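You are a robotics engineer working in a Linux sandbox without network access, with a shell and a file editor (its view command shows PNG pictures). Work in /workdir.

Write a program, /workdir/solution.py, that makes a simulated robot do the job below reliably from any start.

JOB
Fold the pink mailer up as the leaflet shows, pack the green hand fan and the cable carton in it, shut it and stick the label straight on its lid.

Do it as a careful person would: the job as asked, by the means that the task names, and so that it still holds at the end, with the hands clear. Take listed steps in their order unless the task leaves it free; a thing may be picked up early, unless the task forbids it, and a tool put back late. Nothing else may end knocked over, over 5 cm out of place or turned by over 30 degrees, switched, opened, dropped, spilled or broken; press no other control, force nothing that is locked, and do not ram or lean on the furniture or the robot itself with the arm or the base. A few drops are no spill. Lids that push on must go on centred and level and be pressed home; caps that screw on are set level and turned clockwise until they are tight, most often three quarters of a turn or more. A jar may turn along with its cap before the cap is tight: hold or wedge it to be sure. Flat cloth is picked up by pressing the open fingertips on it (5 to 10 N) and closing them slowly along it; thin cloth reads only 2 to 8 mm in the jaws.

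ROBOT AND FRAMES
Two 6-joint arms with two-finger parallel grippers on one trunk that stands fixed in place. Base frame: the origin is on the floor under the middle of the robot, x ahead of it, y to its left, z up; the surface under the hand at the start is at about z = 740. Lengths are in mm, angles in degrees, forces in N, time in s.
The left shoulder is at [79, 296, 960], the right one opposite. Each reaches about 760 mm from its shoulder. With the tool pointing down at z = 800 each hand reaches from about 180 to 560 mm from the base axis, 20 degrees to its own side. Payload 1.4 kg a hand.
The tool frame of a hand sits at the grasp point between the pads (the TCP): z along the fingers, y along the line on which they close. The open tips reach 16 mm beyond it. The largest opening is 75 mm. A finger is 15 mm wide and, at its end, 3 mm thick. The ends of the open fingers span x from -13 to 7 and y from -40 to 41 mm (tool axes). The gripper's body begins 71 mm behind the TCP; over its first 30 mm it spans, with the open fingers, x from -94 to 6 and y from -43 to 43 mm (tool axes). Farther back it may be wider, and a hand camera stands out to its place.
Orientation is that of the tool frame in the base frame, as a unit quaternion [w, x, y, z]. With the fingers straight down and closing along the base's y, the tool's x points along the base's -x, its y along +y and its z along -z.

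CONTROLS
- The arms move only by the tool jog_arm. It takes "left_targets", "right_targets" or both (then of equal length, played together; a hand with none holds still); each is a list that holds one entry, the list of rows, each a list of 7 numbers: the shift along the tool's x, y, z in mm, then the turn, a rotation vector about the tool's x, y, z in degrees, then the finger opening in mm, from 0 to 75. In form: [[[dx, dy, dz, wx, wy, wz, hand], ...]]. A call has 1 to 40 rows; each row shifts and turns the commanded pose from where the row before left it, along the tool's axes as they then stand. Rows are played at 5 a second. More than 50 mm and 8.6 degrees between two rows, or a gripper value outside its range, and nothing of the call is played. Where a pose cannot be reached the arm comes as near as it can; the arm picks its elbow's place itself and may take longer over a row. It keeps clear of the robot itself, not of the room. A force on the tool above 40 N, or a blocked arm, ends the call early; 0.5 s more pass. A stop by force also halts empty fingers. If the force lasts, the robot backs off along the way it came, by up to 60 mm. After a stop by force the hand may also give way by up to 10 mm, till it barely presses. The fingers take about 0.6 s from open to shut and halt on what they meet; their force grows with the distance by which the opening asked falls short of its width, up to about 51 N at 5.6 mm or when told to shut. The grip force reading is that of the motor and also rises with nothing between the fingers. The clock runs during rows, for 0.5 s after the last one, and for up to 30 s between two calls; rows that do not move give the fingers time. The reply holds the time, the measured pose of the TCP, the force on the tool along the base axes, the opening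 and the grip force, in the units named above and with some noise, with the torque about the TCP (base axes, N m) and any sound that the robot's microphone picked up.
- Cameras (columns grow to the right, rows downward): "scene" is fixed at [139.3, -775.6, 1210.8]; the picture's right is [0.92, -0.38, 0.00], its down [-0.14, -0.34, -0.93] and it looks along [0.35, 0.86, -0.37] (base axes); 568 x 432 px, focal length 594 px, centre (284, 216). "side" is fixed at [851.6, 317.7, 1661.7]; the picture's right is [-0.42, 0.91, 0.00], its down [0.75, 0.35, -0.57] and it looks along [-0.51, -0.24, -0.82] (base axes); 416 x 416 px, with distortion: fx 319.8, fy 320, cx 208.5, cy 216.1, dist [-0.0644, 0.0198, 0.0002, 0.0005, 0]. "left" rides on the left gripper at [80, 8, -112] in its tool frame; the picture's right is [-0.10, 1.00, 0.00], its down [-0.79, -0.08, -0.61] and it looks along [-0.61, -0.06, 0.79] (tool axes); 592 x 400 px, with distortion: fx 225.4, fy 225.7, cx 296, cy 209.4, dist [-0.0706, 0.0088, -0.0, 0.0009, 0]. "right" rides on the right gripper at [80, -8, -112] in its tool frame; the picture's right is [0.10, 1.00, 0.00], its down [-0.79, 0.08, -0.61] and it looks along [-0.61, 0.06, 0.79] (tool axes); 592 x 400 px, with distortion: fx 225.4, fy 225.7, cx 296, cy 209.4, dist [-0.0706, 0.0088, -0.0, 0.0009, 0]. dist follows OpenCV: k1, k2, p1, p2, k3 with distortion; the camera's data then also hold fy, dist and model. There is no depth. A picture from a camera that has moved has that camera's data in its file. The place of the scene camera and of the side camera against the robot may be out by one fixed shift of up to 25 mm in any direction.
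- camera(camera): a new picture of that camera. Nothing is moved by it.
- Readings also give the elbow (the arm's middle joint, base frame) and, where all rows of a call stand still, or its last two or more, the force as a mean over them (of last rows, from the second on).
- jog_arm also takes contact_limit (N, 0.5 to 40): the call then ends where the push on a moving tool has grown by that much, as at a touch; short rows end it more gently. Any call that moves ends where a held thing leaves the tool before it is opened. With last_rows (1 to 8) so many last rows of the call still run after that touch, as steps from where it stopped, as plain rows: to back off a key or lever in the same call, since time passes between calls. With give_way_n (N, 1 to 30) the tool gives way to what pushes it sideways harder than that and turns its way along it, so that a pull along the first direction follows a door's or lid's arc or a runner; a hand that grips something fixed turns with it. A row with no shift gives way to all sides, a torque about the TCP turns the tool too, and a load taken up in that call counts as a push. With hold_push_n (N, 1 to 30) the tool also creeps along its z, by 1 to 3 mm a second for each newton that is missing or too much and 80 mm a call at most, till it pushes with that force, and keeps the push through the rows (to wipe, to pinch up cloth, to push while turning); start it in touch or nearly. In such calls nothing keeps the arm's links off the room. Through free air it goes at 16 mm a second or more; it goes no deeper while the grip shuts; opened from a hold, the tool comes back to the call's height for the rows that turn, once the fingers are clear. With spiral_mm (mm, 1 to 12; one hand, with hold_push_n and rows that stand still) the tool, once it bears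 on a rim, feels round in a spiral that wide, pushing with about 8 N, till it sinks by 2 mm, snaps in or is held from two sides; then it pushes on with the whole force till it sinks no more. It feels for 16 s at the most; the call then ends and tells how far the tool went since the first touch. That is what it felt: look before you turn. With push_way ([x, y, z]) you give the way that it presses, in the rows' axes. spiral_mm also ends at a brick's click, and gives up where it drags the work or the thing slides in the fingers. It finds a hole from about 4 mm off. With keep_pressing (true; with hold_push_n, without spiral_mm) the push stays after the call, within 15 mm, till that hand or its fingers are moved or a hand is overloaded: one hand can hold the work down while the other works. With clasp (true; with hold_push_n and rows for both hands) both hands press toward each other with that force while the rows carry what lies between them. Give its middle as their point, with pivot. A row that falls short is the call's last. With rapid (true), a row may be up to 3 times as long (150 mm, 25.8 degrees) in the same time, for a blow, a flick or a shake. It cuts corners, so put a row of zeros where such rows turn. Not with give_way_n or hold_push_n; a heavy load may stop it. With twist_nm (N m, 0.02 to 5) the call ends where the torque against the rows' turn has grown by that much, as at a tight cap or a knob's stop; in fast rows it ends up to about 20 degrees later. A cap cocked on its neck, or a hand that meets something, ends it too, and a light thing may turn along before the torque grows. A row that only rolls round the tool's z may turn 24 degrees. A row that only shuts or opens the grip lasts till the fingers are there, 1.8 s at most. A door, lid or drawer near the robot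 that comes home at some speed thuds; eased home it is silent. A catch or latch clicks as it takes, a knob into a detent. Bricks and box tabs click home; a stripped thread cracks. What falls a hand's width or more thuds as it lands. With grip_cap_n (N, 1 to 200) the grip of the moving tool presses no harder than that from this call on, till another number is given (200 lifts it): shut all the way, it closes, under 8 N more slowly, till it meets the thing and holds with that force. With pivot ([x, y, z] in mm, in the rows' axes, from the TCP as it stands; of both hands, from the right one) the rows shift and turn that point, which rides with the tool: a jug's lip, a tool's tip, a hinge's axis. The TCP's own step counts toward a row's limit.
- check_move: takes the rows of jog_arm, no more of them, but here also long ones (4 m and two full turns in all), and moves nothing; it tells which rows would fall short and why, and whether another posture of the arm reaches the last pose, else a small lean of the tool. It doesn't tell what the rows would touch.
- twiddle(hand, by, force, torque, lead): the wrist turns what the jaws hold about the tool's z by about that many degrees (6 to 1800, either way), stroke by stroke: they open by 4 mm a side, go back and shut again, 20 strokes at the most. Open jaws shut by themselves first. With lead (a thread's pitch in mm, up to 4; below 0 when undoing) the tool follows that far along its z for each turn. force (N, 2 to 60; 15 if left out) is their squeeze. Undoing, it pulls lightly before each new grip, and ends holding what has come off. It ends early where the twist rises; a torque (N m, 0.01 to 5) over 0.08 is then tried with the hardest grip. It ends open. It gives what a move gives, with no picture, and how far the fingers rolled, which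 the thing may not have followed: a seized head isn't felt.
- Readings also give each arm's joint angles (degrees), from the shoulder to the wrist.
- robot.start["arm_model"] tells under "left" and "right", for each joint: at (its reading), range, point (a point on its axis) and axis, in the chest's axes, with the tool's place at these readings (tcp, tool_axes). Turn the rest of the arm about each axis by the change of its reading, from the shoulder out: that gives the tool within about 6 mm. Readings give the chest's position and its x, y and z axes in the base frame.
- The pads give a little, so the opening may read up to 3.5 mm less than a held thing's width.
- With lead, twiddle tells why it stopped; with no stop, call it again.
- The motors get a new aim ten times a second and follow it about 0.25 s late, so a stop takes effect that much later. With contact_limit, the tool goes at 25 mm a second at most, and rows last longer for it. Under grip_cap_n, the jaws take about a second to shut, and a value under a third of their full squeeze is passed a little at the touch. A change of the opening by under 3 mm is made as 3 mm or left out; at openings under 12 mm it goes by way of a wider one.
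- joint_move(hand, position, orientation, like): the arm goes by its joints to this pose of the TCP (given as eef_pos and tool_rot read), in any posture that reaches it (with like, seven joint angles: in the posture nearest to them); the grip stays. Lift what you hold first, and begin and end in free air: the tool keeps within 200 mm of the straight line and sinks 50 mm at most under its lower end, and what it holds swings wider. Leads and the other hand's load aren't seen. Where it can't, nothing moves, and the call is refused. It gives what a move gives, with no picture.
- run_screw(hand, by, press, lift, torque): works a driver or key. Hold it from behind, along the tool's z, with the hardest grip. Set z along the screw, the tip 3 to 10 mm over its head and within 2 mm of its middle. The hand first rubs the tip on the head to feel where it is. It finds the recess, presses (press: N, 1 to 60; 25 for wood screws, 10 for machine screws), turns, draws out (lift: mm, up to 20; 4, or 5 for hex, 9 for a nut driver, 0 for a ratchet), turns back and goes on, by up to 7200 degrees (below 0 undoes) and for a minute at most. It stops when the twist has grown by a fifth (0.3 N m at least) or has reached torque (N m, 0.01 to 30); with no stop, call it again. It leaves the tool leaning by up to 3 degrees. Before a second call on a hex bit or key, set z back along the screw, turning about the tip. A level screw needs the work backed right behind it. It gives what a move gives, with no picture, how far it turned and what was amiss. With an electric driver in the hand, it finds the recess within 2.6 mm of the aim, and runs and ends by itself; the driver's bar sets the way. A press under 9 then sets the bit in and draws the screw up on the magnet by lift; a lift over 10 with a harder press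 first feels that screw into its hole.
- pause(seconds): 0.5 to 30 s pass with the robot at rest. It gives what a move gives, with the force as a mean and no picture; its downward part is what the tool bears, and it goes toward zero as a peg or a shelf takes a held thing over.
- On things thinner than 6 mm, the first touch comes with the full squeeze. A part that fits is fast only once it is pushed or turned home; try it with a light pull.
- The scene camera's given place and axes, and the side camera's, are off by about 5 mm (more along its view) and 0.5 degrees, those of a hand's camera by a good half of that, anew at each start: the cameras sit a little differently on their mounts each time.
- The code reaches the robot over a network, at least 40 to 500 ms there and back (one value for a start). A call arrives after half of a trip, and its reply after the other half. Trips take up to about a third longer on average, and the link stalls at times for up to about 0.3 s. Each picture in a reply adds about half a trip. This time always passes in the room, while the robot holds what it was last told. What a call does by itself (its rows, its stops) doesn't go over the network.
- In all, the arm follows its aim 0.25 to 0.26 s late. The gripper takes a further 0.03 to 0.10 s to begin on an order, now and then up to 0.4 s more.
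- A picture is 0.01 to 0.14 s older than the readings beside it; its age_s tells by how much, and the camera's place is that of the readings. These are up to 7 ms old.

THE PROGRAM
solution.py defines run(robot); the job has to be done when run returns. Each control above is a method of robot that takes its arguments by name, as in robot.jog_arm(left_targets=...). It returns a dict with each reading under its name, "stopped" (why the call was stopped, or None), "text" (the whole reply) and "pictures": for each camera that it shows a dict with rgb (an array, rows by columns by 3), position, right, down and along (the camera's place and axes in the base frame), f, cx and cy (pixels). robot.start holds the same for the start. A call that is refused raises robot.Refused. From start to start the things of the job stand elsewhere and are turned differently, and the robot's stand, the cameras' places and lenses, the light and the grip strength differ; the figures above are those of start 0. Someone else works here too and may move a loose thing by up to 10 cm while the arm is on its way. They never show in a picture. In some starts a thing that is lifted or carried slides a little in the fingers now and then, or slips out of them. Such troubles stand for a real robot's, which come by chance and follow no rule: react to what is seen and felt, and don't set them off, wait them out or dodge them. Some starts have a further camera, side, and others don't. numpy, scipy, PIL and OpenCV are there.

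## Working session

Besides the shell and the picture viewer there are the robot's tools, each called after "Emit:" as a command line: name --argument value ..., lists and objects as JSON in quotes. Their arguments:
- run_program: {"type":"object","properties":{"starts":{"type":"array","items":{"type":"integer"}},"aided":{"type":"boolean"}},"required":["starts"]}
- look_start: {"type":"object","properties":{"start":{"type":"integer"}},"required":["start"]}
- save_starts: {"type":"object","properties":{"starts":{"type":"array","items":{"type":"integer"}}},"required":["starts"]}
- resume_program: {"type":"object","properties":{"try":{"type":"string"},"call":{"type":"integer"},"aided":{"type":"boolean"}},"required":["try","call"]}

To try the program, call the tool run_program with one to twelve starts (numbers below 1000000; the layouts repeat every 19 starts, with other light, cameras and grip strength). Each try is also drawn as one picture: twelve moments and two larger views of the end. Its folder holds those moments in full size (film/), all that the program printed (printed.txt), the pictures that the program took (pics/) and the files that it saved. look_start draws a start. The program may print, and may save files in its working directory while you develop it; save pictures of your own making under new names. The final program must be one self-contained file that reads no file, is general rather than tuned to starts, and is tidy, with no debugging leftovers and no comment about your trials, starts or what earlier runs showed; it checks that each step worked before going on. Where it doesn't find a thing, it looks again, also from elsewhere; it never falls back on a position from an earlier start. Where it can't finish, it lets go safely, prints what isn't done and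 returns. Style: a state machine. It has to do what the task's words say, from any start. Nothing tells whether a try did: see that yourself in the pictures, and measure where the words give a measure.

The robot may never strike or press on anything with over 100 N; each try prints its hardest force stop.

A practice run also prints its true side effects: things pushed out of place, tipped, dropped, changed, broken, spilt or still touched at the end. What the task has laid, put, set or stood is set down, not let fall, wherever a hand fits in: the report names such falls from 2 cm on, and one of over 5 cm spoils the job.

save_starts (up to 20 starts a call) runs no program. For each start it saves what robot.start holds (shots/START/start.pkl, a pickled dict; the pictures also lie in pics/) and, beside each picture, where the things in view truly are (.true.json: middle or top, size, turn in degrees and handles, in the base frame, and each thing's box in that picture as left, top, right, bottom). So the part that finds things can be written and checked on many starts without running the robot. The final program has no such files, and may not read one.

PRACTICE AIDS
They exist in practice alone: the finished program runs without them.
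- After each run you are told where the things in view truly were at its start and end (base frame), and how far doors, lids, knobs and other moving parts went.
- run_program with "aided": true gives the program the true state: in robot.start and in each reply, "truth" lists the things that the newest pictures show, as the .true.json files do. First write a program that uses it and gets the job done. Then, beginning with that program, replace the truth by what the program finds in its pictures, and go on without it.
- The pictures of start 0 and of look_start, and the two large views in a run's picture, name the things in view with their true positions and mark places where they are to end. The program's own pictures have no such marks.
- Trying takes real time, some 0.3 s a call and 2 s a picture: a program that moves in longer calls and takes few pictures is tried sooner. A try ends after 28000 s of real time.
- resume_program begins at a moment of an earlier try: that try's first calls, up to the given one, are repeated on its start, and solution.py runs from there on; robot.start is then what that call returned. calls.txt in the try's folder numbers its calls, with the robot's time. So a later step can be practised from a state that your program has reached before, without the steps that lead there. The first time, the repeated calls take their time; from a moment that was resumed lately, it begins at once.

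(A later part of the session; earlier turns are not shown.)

```bash
cd /workdir; cat p/c_track.py p/d_plan.py
```

```text
# ---------------------------------------------------------------- pictures

def camera_pose(pic):
    U, _, V = np.linalg.svd(np.array([pic['right'], pic['down'], pic['along']]).T)
    return pose(U @ V, pic['position'])


def project(pic, points):
    """Pixels of points given in the camera's frame."""
    z = np.maximum(points[..., 2], 1e-3)
    x, y = np.clip(points[..., 0] / z, -2.2, 2.2), np.clip(points[..., 1] / z, -2.2, 2.2)
    if 'dist' in pic:
        k1, k2, p1, p2, k3 = pic['dist']
        r2 = x * x + y * y
        f = 1 + k1 * r2 + k2 * r2 ** 2 + k3 * r2 ** 3
        x, y = x * f + 2 * p1 * x * y + p2 * (r2 + 2 * x * x), y * f + p1 * (r2 + 2 * y * y) + 2 * p2 * x * y
    return np.stack([pic['f'] * x + pic['cx'], pic.get('fy', pic['f']) * y + pic['cy']], -1)


def pinkness(rgb):
    return rgb[..., 0].astype(np.float32) - rgb[..., 1]


def edge_search(image, pixels, normals, radius):
    """Strongest fall of the image along each normal: its place, its size, the values before and after."""
    steps = np.arange(-radius - 3, radius + 3.1, .25)
    line = pixels[:, None] + steps[None, :, None] * normals[:, None]
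    values = map_coordinates(image, [line[..., 1], line[..., 0]], order=1, cval=np.nan)
    fall = np.nan_to_num(values[:, :-8] - values[:, 8:])
    best = fall[:, 8:-8].argmax(1) + 8
    rows = np.arange(len(best))
    near = best[:, None] + np.arange(-5, 6)
    weight = np.maximum(fall[rows[:, None], near] - .4 * fall[rows, best][:, None], 0) + 1e-9
    offset = (steps[4:-4][near] * weight).sum(1) / weight.sum(1)
    return pixels + offset[:, None] * normals, fall[rows, best], values[rows, best - 4], values[rows, best + 12]


def image_normals(pic, points, tangents):
    pixels = project(pic, points)
    return pixels, unit((project(pic, points + tangents) - pixels)[:, ::-1] * [1, -1])


def outline_samples():
    """Points along every panel's outline: place, outward normal, panel number, whether on a fold."""
    samples = []
    for number, (name, panel) in enumerate(PANELS.items()):
        edges = np.roll(panel.outline, -1, 0) - panel.outline
        sense = np.sign((panel.outline[:, 0] * edges[:, 1] - panel.outline[:, 1] * edges[:, 0]).sum())
        for k, (corner, edge) in enumerate(zip(panel.outline, edges)):
            length = norm(edge)
            if length > 6 and not (name.endswith('inner') and k in (3, 7)):
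                normal = [*unit([edge[1], -edge[0]]) * sense, 0]
                samples += [([*corner + t * edge, CARD / 2], normal, number, k in panel.folds)
                            for t in np.linspace(3 / length, 1 - 3 / length, max(1, int(length / 4.5)))]
    return [np.array(column) for column in zip(*samples)]


EDGE_POINTS, EDGE_NORMALS, EDGE_PANELS, EDGE_IS_FOLD = outline_samples()
FINGER_OUTLINE = np.array([[-45.1, 0, -41.2], [-10.3, 0, 10.1], [6.8, 0, 13.2], [6.8, 2.25, 13.2],
                           [7.2, 6.65, -13.7], [7.8, 23.1, -55]])


def finger_samples(width):
    """Points and tangents on the fingers' outline as the hand camera sees it."""
    points, tangents = [], []
    for s in (1, -1):
        for k, parts in ((0, np.linspace(.35, .9, 6 * (width > 20))), (2, [.5, .5]),
                         (3, np.linspace(.12, .85, 7)), (4, np.linspace(.08, .85, 12))):
            edge = FINGER_OUTLINE[k + 1] - FINGER_OUTLINE[k]
            points += [(FINGER_OUTLINE[k] + t * edge + [0, width / 2, 0]) * [1, s, 1] for t in parts]
            tangents += [unit(edge) * [s, 1, s]] * len(parts)
    return np.array(points), np.array(tangents)


def twist(A, B):
    D = B @ inv(A)
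    return np.r_[cv2.Rodrigues(D[:3, :3])[0].ravel(), D[:3, 3]]


def blank_template(yaw, step):
    image = np.zeros((int(720 / step),) * 2, np.uint8)
    for panel in PANELS.values():
        corners = (panel.outline @ rot('z', yaw)[:2, :2].T)[:, ::-1] + 360
        cv2.fillPoly(image, [np.int32(corners / step * 16)], 1, shift=4)
    return image.astype(np.float32)


def find_blank(pic, camera, step=4.):
    """x, y and yaw of the flat blank."""
    pink = pinkness(pic['rgb'])
    X, Y = np.meshgrid(np.arange(-200, 1000, step), np.arange(-700, 700, step), indexing='ij')
    points = apply(inv(camera), np.stack([X, Y, np.full_like(X, TABLE + CARD)], -1))
    pixels = project(pic, points).astype(np.float32)
    votes = cv2.remap((pink > 18).astype(np.float32) - (pink < -12), pixels[..., 0], pixels[..., 1], cv2.INTER_LINEAR)
    votes *= (np.exp(-norm(points) / 250) * (points[..., 2] > 30)).astype(np.float32)
    found = []
    for yaw in np.arange(-45, 46, 3.):
        match = cv2.matchTemplate(votes, blank_template(yaw, step), cv2.TM_CCORR)
        i = np.unravel_index(match.argmax(), match.shape)
        found.append((match[i], X[i] + 360, Y[i] + 360, yaw))
    return np.array(max(found)[1:])


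class Tracker:
    """A Kalman filter over the errors of both arms and hand cameras, the mailer's pose and its folds."""
    ARM = {'left': slice(0, 21), 'right': slice(21, 42)}
    BOX = slice(42, 48)
    FOLDS = slice(48, 48 + len(HINGES))

    def __init__(self, start):
        self.x = np.zeros(self.FOLDS.stop)
        spread = np.full(len(self.x), 1e-3)
        for part in self.ARM.values():
            self.x[part][17:] = .04, .1, .6, 1.05
            spread[part] = (1.5, 1.5, 1.5, 3, 3, 2.5,  # joint offsets
                            .25, .25, .25, 2, 2, 4,  # camera mount
                            8, 8, 4, .7, .7,  # shift and tilt of the arm's foot
                            .04, .06, .25, .3)  # sag per N m
        self.P = np.diag(spread ** 2)
        self.mounts = {h: inv(read_pose(start, h)) @ camera_pose(start['pictures'][h]) for h in HANDS}

    def index(self, hinge):
        return self.FOLDS.start + HINGES.index(hinge)

    def loosen(self, i, spread, value=None):
        self.P[i, :] = self.P[:, i] = 0
        self.P[i, i] = spread ** 2
        if value is not None:
            self.x[i] = value

    def box(self, x=None):
        b = (self.x if x is None else x)[self.BOX]
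        return on_table(*b[:4]) @ pose(from_rotvec([b[4], b[5], 0]))

    def angles(self, x=None):
        return dict(zip(HINGES, (self.x if x is None else x)[self.FOLDS]))

    @staticmethod
    def foot(hand, errors):
        R = from_rotvec([*errors[15:17], 0])
        return pose(R, shoulder(hand) - R @ shoulder(hand) + errors[12:15])

    def true_pose(self, hand, reading, x=None):
        errors = (self.x if x is None else x)[self.ARM[hand]]
        q = ik(hand, reading)
        return self.foot(hand, errors) @ fk(hand, q + errors[:6] + np.r_[0, errors[17:], 0] * gravity_torque(hand, q))

    def command(self, hand, T):
        """The reading at which the tool is truly at T."""
        errors = self.x[self.ARM[hand]]
        q = ik(hand, inv(self.foot(hand, errors)) @ T) - errors[:6]
        sag = np.r_[0, errors[17:], 0]
        return fk(hand, q - sag * gravity_torque(hand, q - sag * gravity_torque(hand, q)))

    def mount(self, hand, x=None):
        errors = (self.x if x is None else x)[self.ARM[hand]]
        return self.mounts[hand] @ pose(from_rotvec(errors[6:9]), errors[9:12])

    def camera(self, hand, reading):
        return self.true_pose(hand, reading) @ self.mount(hand)

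    def update(self, hand, reading, width, pic, radii=(10, 7, 5, 3, 3), guess=None):
        n = len(self.x)
        pink, dark = pinkness(pic['rgb']), -pic['rgb'].astype(np.float32).mean(2)
        information = np.zeros((n + 6, n + 6))
        information[:n, :n] = np.linalg.inv(self.P)
        information[n:, n:] = np.diag(np.array([.12, .12, .12, .7, .7, .5]) ** -2)
        prior = np.r_[self.x, np.zeros(6)]
        z = prior.copy()
        if guess is not None:
            z[self.BOX][:3] = guess

        def camera(z):
            T = self.true_pose(hand, reading, z)
            return pose(from_rotvec(z[n:n + 3]) @ T[:3, :3], T[:3, 3] + z[n + 3:]) @ self.mount(hand, z)

        def twists(f, indices):
            J, T = np.zeros((6, n + 6)), f(z)
            for i in indices:
                J[:, i] = twist(T, f(z + .01 * (np.arange(n + 6) == i))) / .01
            return J

        def wrenches(C, points, normals):
            pixels = project(pic, apply(inv(C), points))
            g = np.stack([((project(pic, apply(inv(C), points + .1 * e)) - pixels) * normals).sum(1) / .1
                          for e in np.eye(3)], 1)
            return np.c_[np.cross(points, g), g]

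        own = np.arange(n)[self.ARM[hand]]
        by_camera = twists(camera, np.r_[own, n:n + 6])
        by_mount = twists(lambda z: self.mount(hand, z), own[6:12])
        for radius in radii:
            C, poses = camera(z), panel_poses(self.box(z), self.angles(z))
            T = np.array(list(poses.values()))[EDGE_PANELS]
            points = np.einsum('nij,nj->ni', T[:, :3, :3], EDGE_POINTS) + T[:, :3, 3]
            outward, up = np.einsum('nij,nj->ni', T[:, :3, :3], EDGE_NORMALS), T[:, :3, 2]
            points += up * np.sign(((C[:3, 3] - points) * up).sum(1))[:, None] * CARD / 2
            seen = apply(inv(C), points)
            pixels, normals = image_normals(pic, seen, np.cross(outward, up) @ C[:3, :3])
            normals *= np.sign(((project(pic, apply(inv(C), points + outward)) - pixels) * normals).sum(1))[:, None]
            found, fall, before, after = edge_search(pink, pixels, normals, radius)
            good = (fall > 25) & (after < -8) & (before > 18) & (seen[:, 2] > 20) & ~EDGE_IS_FOLD
            W = wrenches(C, points[good], normals[good])
            error = ((pixels - found) * normals).sum(1)[good]
            J = W @ (twists(self.box, np.arange(n)[self.BOX]) - by_camera)
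            for hinge in HINGES:
                axis = poses[hinge][:3, :3] @ PANELS[hinge].axis
                turn = np.radians(np.r_[axis, np.cross(apply(poses[hinge], PANELS[hinge].hinge), axis)])
                J[:, self.index(hinge)] = W @ turn * np.array([hinge in lineage(p) for p in PANELS])[EDGE_PANELS[good]]
            sigma = np.full(len(error), max(.8, radius / 4))
            used = good.sum()

            points, tangents = finger_samples(width)
            M = self.mount(hand, z)
            pixels, normals = image_normals(pic, apply(inv(M), points), tangents @ M[:3, :3])
            found, fall, _, _ = edge_search(dark, pixels, normals, min(radius, 8))
            beyond = found + 2.5 * normals
            good = (fall > 30) & (map_coordinates(pink, beyond.T[::-1], order=1) > 18)
            error = np.r_[error, ((pixels - found) * normals).sum(1)[good]]
            J = np.r_[J, -wrenches(M, points[good], normals[good]) @ by_mount]
            sigma = np.r_[sigma, np.full(good.sum(), max(.6, radius / 4))]

            step = np.zeros(n + 6)
            for _ in range(4):
                weight = 1 / (sigma ** 2 + (error + J @ step) ** 2)
                hessian = J.T @ (J * weight[:, None]) + information
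                step = -np.linalg.solve(hessian, J.T @ (error * weight) + information @ (z - prior))
            z = z + step
        self.x, self.P = z[:n], np.linalg.inv(hessian)[:n, :n]
        return used, np.median(np.abs(error + J @ step)) if len(error) else 9.


# ---------------------------------------------------------------- clearance and free paths

class Block(NamedTuple):
    """A box-shaped obstacle: the pose of its middle and half its size."""
    pose: np.ndarray
    half: np.ndarray


def block(T, low, high):
    low, high = np.array(low, float), np.array(high, float)
    return Block(T @ shift(*(low + high) / 2), (high - low) / 2)


FURNITURE = [block(EYE, (-500, -1500, 0), (1500, 1500, TABLE)),
             block(EYE, (-200, -450, 870), (150, 450, 920))]

# Balls (x, y, z, radius) that fill one finger, the tool, and the links by their joint's number.
FINGER_BALLS = np.array([(3, 1, 12, 4), (-5, 1, 11, 4), (2, 1, 3, 5), (-11, 1, 3, 5), (1, 1, -8, 6),
                         (-20, 1, -8, 6), (0, 3, -20, 8), (-15, 3, -20, 8), (-31, 3, -21, 8),
                         (-2, 6, -35, 10), (-25, 6, -35, 10), (-47, 6, -36, 10), (-6, 11, -52, 14),
                         (-31, 11, -52, 14), (-56, 11, -53, 14), (-81, 11, -58, 14)], float)
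TOOL_BALLS = np.array([(x, y, -70, 15) for x in (-82, -57, -31, -6) for y in (-33, -11, 11, 33)]
                      + [(-44, 0, z, 31) for z in (-105, -130, -155, -180)]
                      + [(x, 0, -121, 8) for x in (0, 15, 30, 45, 60)]
                      + [(87, y, -121, 18) for y in (-9, 9)], float)
LINK_BALLS = {2: np.array([(-60, 0, z, 38) for z in (40, 85, 130, 175, 215)], float),
              3: np.array([(-50, 0, 74, 34), (-80, 0, 74, 34), (0, -14, 0, 36), (0, 14, 0, 36),
                           (-42, 0, 42, 27)], float)}
NO_LOAD = np.zeros((0, 4))


def arm_balls(hand, Q, grip, load=NO_LOAD):
    """Centres (posture, ball, 3) and radii of the balls that fill an arm and what it holds."""
    joints = chain(hand, np.atleast_2d(Q))
    finger = FINGER_BALLS + [0, grip / 2, 0, 0]
    tool = np.vstack([finger, finger * [1, -1, 1, 1], TOOL_BALLS, load]) + [*WRIST_TO_TCP, 0]
    parts = {5: tool, **LINK_BALLS}
    centres = [joints[j][0][:, None] + balls[:, :3] @ joints[j][2].transpose(0, 2, 1)
               for j, balls in parts.items()]
    return np.concatenate(centres, 1), np.concatenate([balls[:, 3] for balls in parts.values()])


def mailer_blocks(base, angles):
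    blocks = []
    for name, T in panel_poses(base, angles).items():
        outline = PANELS[name].outline
        parts = [outline[[0, 2, -1]], outline[3:7]] if name.endswith('wing') else [outline]
        blocks += [block(T, (*part.min(0), 0), (*part.max(0), CARD)) for part in parts]
    return blocks


def clearances(centres, radii, blocks, other=None):
    """Distance (posture, obstacle) from the balls to each block and, last, to the other arm's balls."""
    gaps = []
    for b in blocks:
        d = np.abs((centres - b.pose[:3, 3]) @ b.pose[:3, :3]) - b.half
        gaps.append((norm(np.maximum(d, 0)) + np.minimum(d.max(-1), 0) - radii).min(-1))
    if other is not None:
        theirs = other[0][0]
        square = (centres ** 2).sum(-1)[..., None] + (theirs ** 2).sum(-1) - 2 * centres @ theirs.T
        gaps.append((np.sqrt(np.abs(square)) - radii[:, None] - other[1]).min((1, 2)))
    return np.stack(gaps, -1)


def find_path(hand, start, goal, gaps, margin=18.):
    """Postures that lead from start to goal; gaps(postures) gives their clearances."""
    def marks(Q):
        p, _, R = chain(hand, np.atleast_2d(Q))[-1]
        return np.hstack([p + R @ (WRIST_TO_TCP + v) for v in (TIP, (87, 0, -121), (-44, 0, -190))]) / 3 ** .5

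    ends = np.array([start, goal])
    end_marks, end_gaps = marks(ends), gaps(ends)

    def free(Q):
        away = norm(marks(Q)[:, None] - end_marks)
        needed = np.minimum(margin, (end_gaps - 2 + .2 * away[..., None]).min(1))
        return (gaps(Q) > needed).all(1)

    def passable(a, b):
        steps = int(max(norm(marks(a) - marks(b))[0] / 9, np.abs(a - b).max() / 3)) + 2
        return free(np.linspace(a, b, steps)).all()

    if passable(start, goal):
        return [start, goal]
    random = np.random.default_rng(0)
    nodes = []
    for end in ends:
        T = fk(hand, end)
        nodes += [ik(hand, shift(z=up) @ T @ shift(z=-back)) for up in (0, 40, 90, 160) for back in (0, 40, 90)][1:]
    for spread in (30, 60, 100):
        for _ in range(110):
            T = fk(hand, start + np.clip(random.uniform(-.3, 1.3), 0, 1) * (goal - start))
            step = random.normal((-.2, .4 * SIDE[hand], .8), .8) * spread
            nodes.append(ik(hand, shift(*step) @ T @ pose(from_rotvec(random.normal(0, spread / 8, 3)))))
    nodes = np.array(nodes)
    nodes = nodes[joint_margin(nodes) > 3]
    nodes = np.vstack([ends, nodes[free(nodes)]])
    M = marks(nodes)
    cost = 30 + norm(M[:, None] - M)
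    cost += cost ** 2 / 600
    known = set()
    for _ in range(1500):
        before = dijkstra(cost, indices=1, return_predecessors=True)[1]
        if before[0] < 0:
            break
        route = [0]
        while route[-1] != 1:
            route.append(before[route[-1]])
        for i, j in zip(route, route[1:]):
            if (i, j) not in known and not passable(nodes[i], nodes[j]):
                cost[i, j] = cost[j, i] = np.inf
                break
            known.add((i, j))
        else:
            path = [0]
            while path[-1] != 1:
                later = route[route.index(path[-1]) + 1:]
                path.append(next(j for j in later[::-1] if j == later[0] or passable(nodes[path[-1]], nodes[j])))
            return list(nodes[path])
    raise Trouble(f'no free way for the {hand} arm')
```

```bash
cd /workdir; cat p/e_arms.py p/f_ways.py
```

```text
# ---------------------------------------------------------------- motion

class Arms:
    """Moves the hands through true poses, by way of the tracker's model of the arms' errors."""

    def __init__(self, robot, tracker):
        self.robot, self.tracker = robot, tracker
        self.reply = robot.start
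        self.aim = {h: read_pose(self.reply, h) for h in HANDS}
        self.grip = {h: float(np.clip(self.reply[h + '_width'], 0, 75)) for h in HANDS}
        self.load = dict.fromkeys(HANDS, NO_LOAD)

    def reading(self, hand):
        return read_pose(self.reply, hand)

    def where(self, hand):
        return self.tracker.true_pose(hand, self.reading(hand))

    def width(self, hand):
        return self.reply[hand + '_width']

    def balls(self, hand):
        return arm_balls(hand, ik(hand, self.where(hand)), self.grip[hand], self.load[hand])

    def aim_for(self, hand, w):
        """The command that gives the way's pose, led beyond it so that the soft joints exert its force."""
        T = self.tracker.command(hand, w.pose)
        if not w.force.any():
            return T
        q = ik(hand, T)
        point = apply(T @ inv(w.pose), w.point)
        torque = np.array([axis @ np.cross(point - origin, w.force) for origin, axis, _ in chain(hand, q)])
        return fk(hand, q + np.degrees(torque / 1000 / JOINT_STIFFNESS))

    def follow(self, ways, step=15., turn=5., **options):
        """Straight moves through the ways of one hand or both, by at most so much a row."""
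        aims = {h: [(self.aim[h], 0)] + [(self.aim_for(h, w), w.grip) for w in ways[h]] for h in ways}
        rows = {h: [] for h in ways}
        for legs in zip(*[zip(a, a[1:]) for a in aims.values()]):
            moves = [inv(A) @ B for (A, _), (B, _) in legs]
            n = int(max(max(norm(D[:3, 3]) / step, norm(to_rotvec(D[:3, :3])) / turn) for D in moves)) + 1
            for hand, ((A, _), (B, grip)) in zip(ways, legs):
                rows[hand] += [(blend(A, B, (i + 1) / n), grip) for i in range(n)]
        self.play(rows, **options)

    def travel(self, hand, w, blocks, step=40.):
        """Go to a way on a path that keeps clear of the blocks and of the other arm."""
        other = self.balls(OTHER[hand])
        widest = max(w.grip, self.grip[hand])

        def gaps(Q):
            return clearances(*arm_balls(hand, Q, widest, self.load[hand]), blocks, other)

        start, goal = ik(hand, self.tracker.true_pose(hand, self.aim[hand])), ik(hand, w.pose)
        if joint_margin(goal) < 0:
            raise Trouble(f'the {hand} arm cannot reach that far')
        path = [ik(hand, self.tracker.command(hand, fk(hand, q))) for q in find_path(hand, start, goal, gaps)]
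        rows = []
        for a, b in zip(path, path[1:]):
            fine = [fk(hand, q) for q in np.linspace(a, b, 11)]
            moves = [inv(A) @ B for A, B in zip(fine, fine[1:])]
            n = int(10 * max(max(norm(D[:3, 3]) / step, norm(to_rotvec(D[:3, :3])) * 5 / step) for D in moves)) + 1
            rows += [(fk(hand, q), w.grip) for q in [*np.linspace(a, b, n + 1)[1:], b]]
        self.play({hand: rows})

    def play(self, rows, **options):
        """Send (aim, opening) rows; raises Trouble if the robot ends them early."""
        for hand in rows:
            if min(joint_margin(ik(hand, T)) for T, _ in rows[hand]) < -2:
                raise Trouble(f'the {hand} arm cannot make that move')
        for i in range(0, max(map(len, rows.values())), 40):
            targets = {}
            for hand in rows:
                steps = []
                for T, grip in rows[hand][i:i + 40]:
                    D = inv(self.aim[hand]) @ T
                    steps.append([*map(float, D[:3, 3]), *map(float, to_rotvec(D[:3, :3])), float(grip)])
                    self.aim[hand], self.grip[hand] = T, grip
                targets[hand + '_targets'] = [steps]
            self.reply = self.robot.jog_arm(**targets, **options)
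            if self.reply['stopped'] or 'out of reach' in self.reply['text']:
                self.aim = {h: self.reading(h) for h in HANDS}
                raise Trouble(f"the move was stopped: {self.reply['stopped'] or 'out of reach'}")


# ---------------------------------------------------------------- ways of the left hand in the mailer's frame

FINGER_CORNERS = np.array([(x, y, z) for z in np.arange(16, -20, -3.)
                           for x in (7, np.interp(z, [-20, 16], [-38, -8]))
                           for y in (0, np.interp(z, [-20, 16], [7.3, 3]))])


def along(x, table):
    """Interpolate the other columns of a table by its first."""
    table = np.array(table, float)
    return [np.interp(x, table[:, 0], column) for column in table.T[1:]]


def against(panel, angles, spot, R, grip=0., finger=-1, force=0.):
    """A finger that touches the outer face of a panel, its tip near a spot of the flat outline."""
    T = panel_poses(EYE, angles)[panel]
    point, inward = apply(T, [*spot, 0]), T[:3, 2]
    fingers = [finger] if grip else [1, -1]
    corners = np.vstack([(FINGER_CORNERS + [0, grip / 2, 0]) * [1, s, 1] for s in fingers])
    flat = apply(inv(T) @ way(point, R, grip, pad(grip, finger)).pose, corners)
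    touching = inside(PANELS[panel].outline, flat[:, :2]) | (corners[:, 2] == TIP[2])
    return way(point - inward * flat[touching, 2].max(), R, grip, pad(grip, finger), inward * force)


def pinching(panel, angles, spot, tail, grip=0.):
    """Fingers about a panel, with the tool's tail toward an azimuth in the panel's plane."""
    z, y = -np.array([cosd(tail), sind(tail), 0]), np.array([0, 0, -1.])
    return Way(panel_poses(EYE, angles)[panel] @ pose(np.c_[np.cross(y, z), y, z], (*spot, CARD / 2)), grip)


class Edge(NamedTuple):
    """A cut edge by which a pad can lift a flat panel about a hinge."""
    hinge: str
    spot: tuple
    tool: np.ndarray
    finger: int
    weight: float
    push: float

    def way(self, angle, push=0., away=0., depth=0.):
        """The pad at the edge, so far above its end, pushing toward the hinge and bearing the fold."""
        panel = PANELS[self.hinge]
        outward = np.cross([0, 0, 1], panel.axis)
        R = from_rotvec(panel.axis * angle)
        point = panel.hinge + R @ ([*self.spot, -1] - panel.hinge) + away * outward
        lift = np.interp(angle, [0, 1, 6], [-3, 0, self.weight]) if push else -3 * (angle == 0)
        return way(point, self.tool, 50, pad(50, self.finger) - [0, 0, depth], R @ ([0, 0, lift] - push * outward))


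WING_EDGE = Edge('left wing', (208, 168), lean(90, 12, 180), 1, 1.6, 11)
FRONT_EDGE = Edge('front', (-136.5, -57), lean(180, 10, 90), -1, 2.8, 13)
FLAP_EDGE = Edge('left outer', (0, 267), lean(90, 12, 180), 1, 1., 8)
HOLD_LID = way((195, 85, CARD), lean(165, 15, 180), force=(0, -4, -20))
HOLD_MIDDLE = way((22, 78, CARD), lean(56, 18, 101), force=(-5, 0, -24))
HOLD_FLAP = way((0, 177, CARD), lean(100, 28, 175), force=(0, 0, -20))


def at_edge(spot, camera, push=0.):
    """Shut fingertips on the table that press sideways against the blank's left edge."""
    R = lean(90, 3, camera)
    corners = np.array([(x, y, TIP[2]) for x in (-8, 7) for y in (-3, 3)])
    return way((*spot, -1), R, 0, corners[(corners @ R[1]).argmin()], (0, -push, 0))


def under_lid(angle, out=0.):
    """Shut fingers under the lid's left corner, with the back wall at this angle."""
    R = lean(*along(angle, [(15, 102, 62, 180), (40, 104, 62, 180), (70, 92, 58, 180), (100, 88, 48, 180), (150, 88, 25, 110)]))
    X, Y = along(angle, [(20, 247, 86), (45, 236, 86), (60, 236, 86), (130, 200, 60)])
    return against('lid', {**FLAT, 'back': angle}, (X, Y), R).moved(shift(y=out))


def wing_pinch(angle, grip=0.):
    return pinching('left wing', {**FLAT, 'back': angle, 'left wing': 45}, (203, 142), 94, grip)


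def on_front_wall(angle, force=0.):
    """The outer pad reaches a little past the front wall's top edge."""
    tilt, grip, Y = along(angle, [(30, 10, 50, -50), (100, 18, 30, -50)])
    slope = max(angle, 90 - tilt)
    edge = apply(panel_poses(EYE, {**FLAT, 'front': angle})['front'], (-136.5, Y, 0))
    push = max(angle + 10, 55)
    return way(edge + [11 * cosd(slope), 0, -11 * sind(slope)], lean(180, tilt, 90), grip, pad(grip, -1),
               (force * sind(push), 0, force * cosd(push)))


def on_ear(wall, wall_angle, angle):
    if wall == 'back':
        R = lean(*along(angle, [(0, 118, 60, 180), (50, 120, 58, 180), (100, 159, 40, 136), (155, 177, 44, 110)]))
    else:
        R = lean(90, np.interp(angle, [0, 150], [16, 2]), 85)
    ear = f'left {wall} ear'
    return against(ear, {**FLAT, wall: wall_angle, ear: angle}, (106 if wall == 'back' else -106, 153), R)


def flap_angles(angle):
    """The side flap stands up to 90 degrees and then rolls over, by up to 180 more."""
    roll = max(angle - 90, 0)
    top = min(roll, 45 + roll / 4)
    return {'left outer': min(angle, 90), 'left top': top, 'left inner': roll - top}


def on_flap(angle):
    """The inner finger drives the side flap; the outer one comes to bear on the outer wall."""
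    angles = {**FLAT, **flap_angles(angle)}
    R = rot('y', np.interp(angle, [30, 120], [-10, -24])) @ lean(90, np.interp(angle, [30, 90, 180, 215], [28, 15, 15, 0]), 180)
    spot = (-10, 250)
    grip = 75.
    if angle > 185:
        tip = against('left inner', angles, spot, R, grip).point
        grip = np.clip((116 - tip[1]) / R[1, 1], 0, 75)
    return against('left inner', angles, spot, R, grip)
```

```bash
cd /workdir; cat p/j_job.py p/x_dev.py p/y_exp.py
```

```text
# ---------------------------------------------------------------- the job

def sided(hand, w):
    return w if hand == 'left' else w.mirrored()


class Job:
    def __init__(self, robot):
        self.robot = robot
        self.tracker = Tracker(robot.start)
        self.arms = Arms(robot, self.tracker)
        self.holding = dict.fromkeys(HANDS)
        self.others = []

    @property
    def box(self):
        return self.tracker.box()

    def angle(self, hinge):
        return self.tracker.angles()[hinge]

    def obstacles(self):
        return FURNITURE + self.others + mailer_blocks(self.box, self.tracker.angles())

    def placed(self, hand, w):
        """A way of the left hand in the mailer's frame, as it is for this hand in the room."""
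        return sided(hand, w).moved(self.box)

    def goto(self, hand, w):
        self.arms.travel(hand, self.placed(hand, w), self.obstacles())

    def do(self, hand, ways, step=12.):
        self.arms.follow({hand: [self.placed(hand, w) for w in ways]}, step)

    def hold(self, hand, w):
        """Press the mailer down with shut fingers."""
        if self.holding[hand] is w:
            return
        self.let_go(hand)
        self.goto(hand, Way(shift(z=25) @ w.pose))
        self.do(hand, [Way(shift(z=-1) @ w.pose), w], 10)
        self.holding[hand] = w
        self.show(hand, 'hold', '')  # dev

    def let_go(self, hand):
        if self.holding[hand] is not None:
            here = Way(self.arms.where(hand))
            self.arms.follow({hand: [here, here.moved(shift(z=30))]})
            self.holding[hand] = None

    def calibrate(self):
        tracker, start = self.tracker, self.robot.start
        for hand in HANDS:
            pic, reading = start['pictures'][hand], read_pose(start, hand)
            found = find_blank(pic, tracker.camera(hand, reading))
            if hand == 'left':
                for i, spread in enumerate((30, 30, 5)):
                    tracker.loosen(tracker.BOX.start + i, spread, found[i])
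            tracker.update(hand, reading, 75, pic, (16, 12, 8, 5, 3, 3), found)
        self.bias = tracker.x[42:45] - np.array(self.robot.tbox)[[0, 1, 3]]; self.bias[2] = 0  # dev
        for w in (way((0, 150, 110), lean(90, 40, 180), 75), way((40, 170, 90), lean(0, 5, 100), 75),
                  way((-30, 110, 90), lean(90, 10, 140), 75)):
            for hand in HANDS:
                self.goto(hand, w)
                self.look(hand)

    def ease(self, hand, ways):
        """The least room, in degrees to a joint's end or in mm to the surroundings, along ways in the room."""
        Q = np.array([ik(hand, w.pose) for w in ways])
        gaps = clearances(*arm_balls(hand, Q, max(w.grip for w in ways)), FURNITURE[1:] + self.others)
        return min(joint_margin(Q).min(), gaps.min())

    def drag(self, goal, spots):
        """Slide the mailer toward a pose, clamped between two fingertips."""
        path = [blend(self.box, goal, t) for t in np.linspace(0, 1, 7)]

        def best(hand, spot):
            options = [sided(hand, at_edge(spot, camera, 3.5)) for camera in (180, 205, 230, 255)]
            return max(((self.ease(hand, [w.moved(T) for T in path]), w) for w in options), key=lambda o: o[0])

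        plans = [{h: best(h, spot) for h in HANDS} for spot in spots]
        plan = max(plans, key=lambda p: min(20, *(ease for ease, _ in p.values())))
        print('ease', [[round(e) for e, _ in p.values()] for p in plans])  # dev
        fingers = {h: w for h, (_, w) in plan.items()}

        def off(hand, out, up):
            return Way(self.box @ shift(0, out * SIDE[hand], up) @ fingers[hand].pose)

        for hand in HANDS:
            self.let_go(hand)
            self.arms.travel(hand, off(hand, 10, 30), self.obstacles())
            self.look(hand)
        path = [blend(self.box, goal, t) for t in np.linspace(0, 1, 7)]
        ways = {h: [off(h, 9, 8), off(h, 8, -3), w.moved(path[0])] for h, w in fingers.items()}
        self.arms.follow(ways, 8)
        self.arms.follow({h: [w.moved(T) for T in path] for h, w in fingers.items()}, 12)
        lead = dict.fromkeys(HANDS, np.zeros(3))
        for _ in range(4):
            lags = [(goal @ w.pose - self.arms.where(h))[:2, 3] for h, w in fingers.items()]
            print('lag', lags, self.folds(''))  # dev
            lags = [np.array([lag[0], np.mean(lags, 0)[1], 0]) for lag in lags]
            if max(map(norm, lags)) < 4:
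                break
            lead = {h: lead[h] + lag for h, lag in zip(HANDS, lags)}
            self.arms.follow({h: [w.moved(shift(*lead[h]) @ goal)] for h, w in fingers.items()}, 6)
        here = {h: Way(self.arms.where(h)) for h in HANDS}
        self.arms.follow({h: [w.moved(shift(0, 8 * SIDE[h], up)) for up in (0, 35)] for h, w in here.items()})
        for hand in HANDS:
            self.look(hand)
        self.show('left', 'drag', '')  # dev

    def lift_edge(self, hand, edge, top):
        """Press a pad against a cut edge and carry the panel up by it, till the fold has taken a set."""
        hinge = edge.hinge.replace('left', hand)
        for _ in range(4):
            rest = max(self.angle(hinge), 0)
            rest *= rest > 2
            depth = min(edge.way(rest).point[2] + 1, 9)
            self.goto(hand, Way(shift(z=28) @ edge.way(rest, 0, 10, depth).pose, 50))
            self.look(hand)
            ways = [Way(shift(z=12) @ edge.way(rest, 0, 8, depth).pose, 50), edge.way(rest, 0, 5, depth)]
            push = edge.push * (1 - depth / 20)
            self.do(hand, ways, 8)
            self.do(hand, [edge.way(rest, push, 0, depth)], 8)
            self.show(hand, 'edge', '')  # dev
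            self.do(hand, [edge.way(a, push * np.interp(a, [25, 70], [1, .45]), 0, depth)
                           for a in np.arange(rest + 2, top + 1, 2.5)], 8)
            self.show(hand, 'lifted')  # dev
            back = [edge.way(.5 * top, .4 * push, 0, depth), Way(edge.way(.35 * top, 0, 14, depth).pose, 50)]
            self.do(hand, back + [back[-1].moved(shift(z=25))])
            self.look(hand, hinge)
            self.show(hand, 'off')  # dev
            if self.angle(hinge) > .4 * (top - 12):
                return
        raise Trouble(f'the {hinge} would not come up')

    def raise_back_wall(self):
        pinch = wing_pinch(0)
        low = lambda Y, z: way((204, Y, z), pinch.pose[:3, :3], 40, pad(40, 1))
        self.goto('left', low(186, 25))
        self.look('left')
        self.do('left', [low(180, 2), low(132, 2), low(121, 12)], 10)
        self.do('left', [Way(pinch.pose @ shift(y=1.5 - grip / 2), grip) for grip in (30, 20, 10)] + [pinch] * 3)
        self.show('left', 'pinch')  # dev
        self.do('left', [wing_pinch(a) for a in (15, 30, 45, 60, 70)])
        self.show('left', 'raised')  # dev
        self.do('left', [wing_pinch(50), wing_pinch(32)] + [wing_pinch(32, 40)] * 3 + [wing_pinch(32, 40).backed(55)])
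        self.look('left', 'back', 'lid')
        self.show('left', 'off')  # dev

    def crease_back_wall(self, top):
        rest = self.angle('back') + .6 * self.angle('lid')
        self.goto('left', under_lid(rest - 11, 105))
        self.look('left')
        self.do('left', [under_lid(a) for a in np.linspace(rest - 11, min(top, 150), 9)], 15)
        self.show('left', 'over')  # dev
        for a in np.arange(160, top + 1, 10):
            self.do('left', [under_lid(a)], 15)
            self.show('left', f'over {a}')  # dev
        end = .55 * top - 24
        self.do('left', [under_lid(a) for a in np.linspace(top - 15, end, 6)] + [under_lid(end, 105)], 15)
        self.look('left', 'back', 'lid')
        self.show('left', 'off')  # dev

    def crease_front_wall(self):
        rest = self.angle('front')
        start = on_front_wall(rest).moved(shift(x=-10))
        self.goto('left', start.moved(shift(z=20)))
        self.look('left')
        self.do('left', [start] + [on_front_wall(a, np.interp(a, [30, 60], [4.5, 3])) for a in np.linspace(rest, 135, 14)])
        self.show('left', 'over')  # dev
        for a in (150, 165, 178):
            self.do('left', [on_front_wall(a, 3)])
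            self.show('left', f'over {a}')  # dev
        back = [on_front_wall(a) for a in (150, 135, 120, 100, 80, 62)]
        self.do('left', back + [back[-1].moved(shift(z=35))])
        self.look('left', 'front')
        self.show('left', 'off')  # dev

    def fold_ear(self, hand, wall):
        wall_angle, rest = self.angle(wall), self.angle(f'{hand} {wall} ear')
        start = on_ear(wall, wall_angle, rest - 18)
        self.goto(hand, start.backed(70))
        self.look(hand)
        self.do(hand, [on_ear(wall, wall_angle, a) for a in np.linspace(rest - 18, 165, 13)])
        self.show(hand, 'ear')  # dev
        back = [on_ear(wall, wall_angle, a) for a in (145, 125, 105, 85, 62)]
        self.do(hand, back + [back[-1].backed(70)])
        self.look(hand, f'{hand} {wall} ear', wall)
        self.show(hand, 'off')  # dev

    def roll_side(self, hand):
        rest = self.angle(f'{hand} outer') + self.angle(f'{hand} top') / 2 + self.angle(f'{hand} inner') / 2
        self.goto(hand, on_flap(rest).moved(shift(0, 25, 5)))
        self.look(hand)
        for stop in (90, 180, 215, 250, 270):
            self.do(hand, [on_flap(a) for a in np.linspace(rest, stop, int((stop - rest) / 9) + 2)], 10)
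            self.robot.camera(camera=hand); self.show(hand, f'flap {stop}')  # dev
            rest = stop


# ================================================================ development only
import pickle, glob, copy, os, traceback
np.set_printoptions(suppress=True, precision=1, linewidth=200)
SHORT = {h: (h[0].upper() + {'front ear': 'fe', 'back ear': 'be'}.get(h.split(' ', 1)[1], h.split()[-1][:3]) if ' ' in h else h) for h in HINGES}
LONG = {v: k for k, v in SHORT.items()}


def truth_of(reply):
    out = {}
    for t in reply.get('truth', []):
        n = t['name'].replace('pink mailer ', '')
        for a, b in ((' wall top', ' top'), (' lid wing', ' wing'), (' wall', ''), (' flap', ''), ('pink mailer', 'box'), ('green hand ', ''), ('cable ', '')):
            n = n.replace(a, b)
        out[n] = t
    return out


class Spy:
    def __init__(s, robot):
        s.robot, s.start, s.Refused, s.n, s.log, s.ang, s.seen, s.tbox, s.things, s.job, s.snaps = robot, robot.start, getattr(robot, 'Refused', Exception), 0, [], dict(FLAT), set(), None, {}, None, {}
        s.note(robot.start)
        if RESUME: s.start = dict(s.start, pictures=pickle.load(open('/workdir/shots/2/start.pkl', 'rb'))['pictures'])

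    def note(s, r):
        tr = truth_of(r); s.seen = set(tr); s.things.update(tr)
        s.ang = {k: tr[k]['now'] if k in tr and 'now' in tr[k] else s.ang[k] for k in HINGES}
        if 'box' in tr: s.tbox = [*tr['box']['centre'], wrap(tr['box']['yaw'] + 90), tr['box']['tilt']]

    def __getattr__(s, name):
        def call(**kw):
            r = getattr(s.robot, name)(**kw); s.n += 1; s.note(r); j = s.job
            ex = [x for x in r['text'].split('\n') if x and not x.startswith(('left_', 'right_', 'time', 'chest', 'stops so', 'left joints', 'right joints'))]
            if ex and name != 'camera': print('  NOTE', s.n, ex)
            s.log.append(dict(n=s.n, call=name, kw=kw if name == 'camera' else None, r=r, ang=s.ang, seen=s.seen, tbox=s.tbox, x=j.tracker.x.copy(), P=j.tracker.P.astype(np.float64) if name == 'camera' else None, aim=dict(j.arms.aim), rows=kw, arms=j.arms.reply if name == 'camera' else None))
            if name == 'camera': s.log[-1]['arms'] = {k: v for k, v in j.arms.reply.items() if k != 'pictures'}
            return r
        return call


class Dev(Job):
    def snapshot(s, tag=''):
        spy = s.robot; skip = ('robot', 'tracker', 'arms')
        plain = lambda o: {k: ({a: b for a, b in v.items() if a != 'pictures'} if k == 'reply' else v) for k, v in o.__dict__.items() if k not in skip}
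        spy.snaps[spy.n] = freeze(copy.deepcopy(dict(job=plain(s), tracker=plain(s.tracker), arms=plain(s.arms), spy={k: getattr(spy, k) for k in ('n', 'ang', 'tbox', 'things')})))
        if tag: print(f'== {tag} @{spy.n} t={s.arms.reply["time_s"]:.0f}', s.folds())

    def restore(s, run, n):
        d = thaw(pickle.load(open(glob.glob(f'/workdir/runs/{run}_*')[0] + '/snaps.pkl', 'rb'))[n])
        s.__dict__.update(d['job']); s.tracker.__dict__.update(d['tracker']); s.arms.__dict__.update(d['arms']); s.robot.__dict__.update(d['spy'])

    def folds(s, names=None):
        spy = s.robot; names = [LONG[k] for k in names.split() if k != 'box'] if names is not None else [k for k in HINGES if abs(spy.ang[k]) > 2.5]
        return ' '.join(f"{SHORT[k]}={spy.ang[k]:.0f}{'' if k in spy.seen else '?'}" for k in names) + f" box{[round(v) for v in spy.tbox] if spy.tbox else ''}"

    def show(s, hand, tag='', names=None):
        a = s.arms; B = inv(s.box); p = apply(B @ a.where(hand), TIP); e = p - apply(B @ s.tracker.true_pose(hand, a.aim[hand]), TIP); r = lambda v: np.round(v).astype(int)
        print(f"#{s.robot.n} {tag} {hand[0]}{r(p)} e{r(e)} F{r(a.reply[hand + '_ft_force'])} w{a.width(hand):.0f}", s.folds(names)); s.snapshot()

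    def look(s, hand, *need):
        "truth-assisted"
        spy, t = s.robot, s.tracker; pic = spy.camera(camera=hand)['pictures'][hand]
        for cam in ('scene', 'side'):
            if {'box', *need} - spy.seen: seen = spy.seen; spy.camera(camera=cam); spy.seen |= seen
        for k in HINGES: t.loosen(t.index(k), .4 if k in spy.seen else 5, spy.ang[k])
        tb = np.array(spy.tbox)[[0, 1, 3]] + s.bias; moved = np.abs(tb - t.x[42:45]) > [2.5, 2.5, 1.2]
        for k in range(3): t.loosen(42 + k, [1., 1., .4][k], tb[k] if moved.any() else None) if moved.any() else None
        t.P[42:45, 42:45] += np.diag([.5, .5, .2]) ** 2
        t.update(hand, s.arms.reading(hand), s.arms.width(hand), pic)
        for k in HINGES: t.x[t.index(k)] = spy.ang[k]


TUPLES = {c.__name__: c for c in (Way, Block)}
def freeze(o):
    if type(o).__name__ in TUPLES: return {'__t': type(o).__name__, 'v': freeze(list(o))}
    if isinstance(o, dict): return {k: freeze(v) for k, v in o.items()}
    return [freeze(v) for v in o] if isinstance(o, list) else o
def thaw(o):
    if isinstance(o, dict): return TUPLES[o['__t']](*thaw(o['v'])) if '__t' in o else {k: thaw(v) for k, v in o.items()}
    return [thaw(v) for v in o] if isinstance(o, list) else o


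def run(robot):
    spy = Spy(robot); j = spy.job = Dev(spy)
    if RESUME: j.restore(*RESUME); j.holding = {h: w and next(v for k, v in globals().items() if k.startswith('HOLD_') and norm(v.point - w.point) < 25) for h, w in j.holding.items()}
    try: experiment(j)
    except Trouble as e: print('TROUBLE', spy.n, e, [f.name for f in traceback.extract_tb(e.__traceback__)][1:])
    finally:
        if not DRY: j.snapshot('end'); pickle.dump(spy.log, open('log.pkl', 'wb')); pickle.dump(spy.snaps, open('snaps.pkl', 'wb'))
DRY = False
RESUME=('038',54)
def experiment(j):
    j.look('left','back','lid'); j.crease_back_wall(115); j.snapshot('half')
    j.drag(on_table(362,20,0),[(0,267),(-92,167)]); j.snapshot('B')
    j.hold('right',HOLD_MIDDLE); j.lift_edge('left',FRONT_EDGE,32); j.snapshot('front0')
    j.hold('right',HOLD_FLAP); j.crease_back_wall(180); j.snapshot('back'); j.crease_front_wall(); j.snapshot('front')
```

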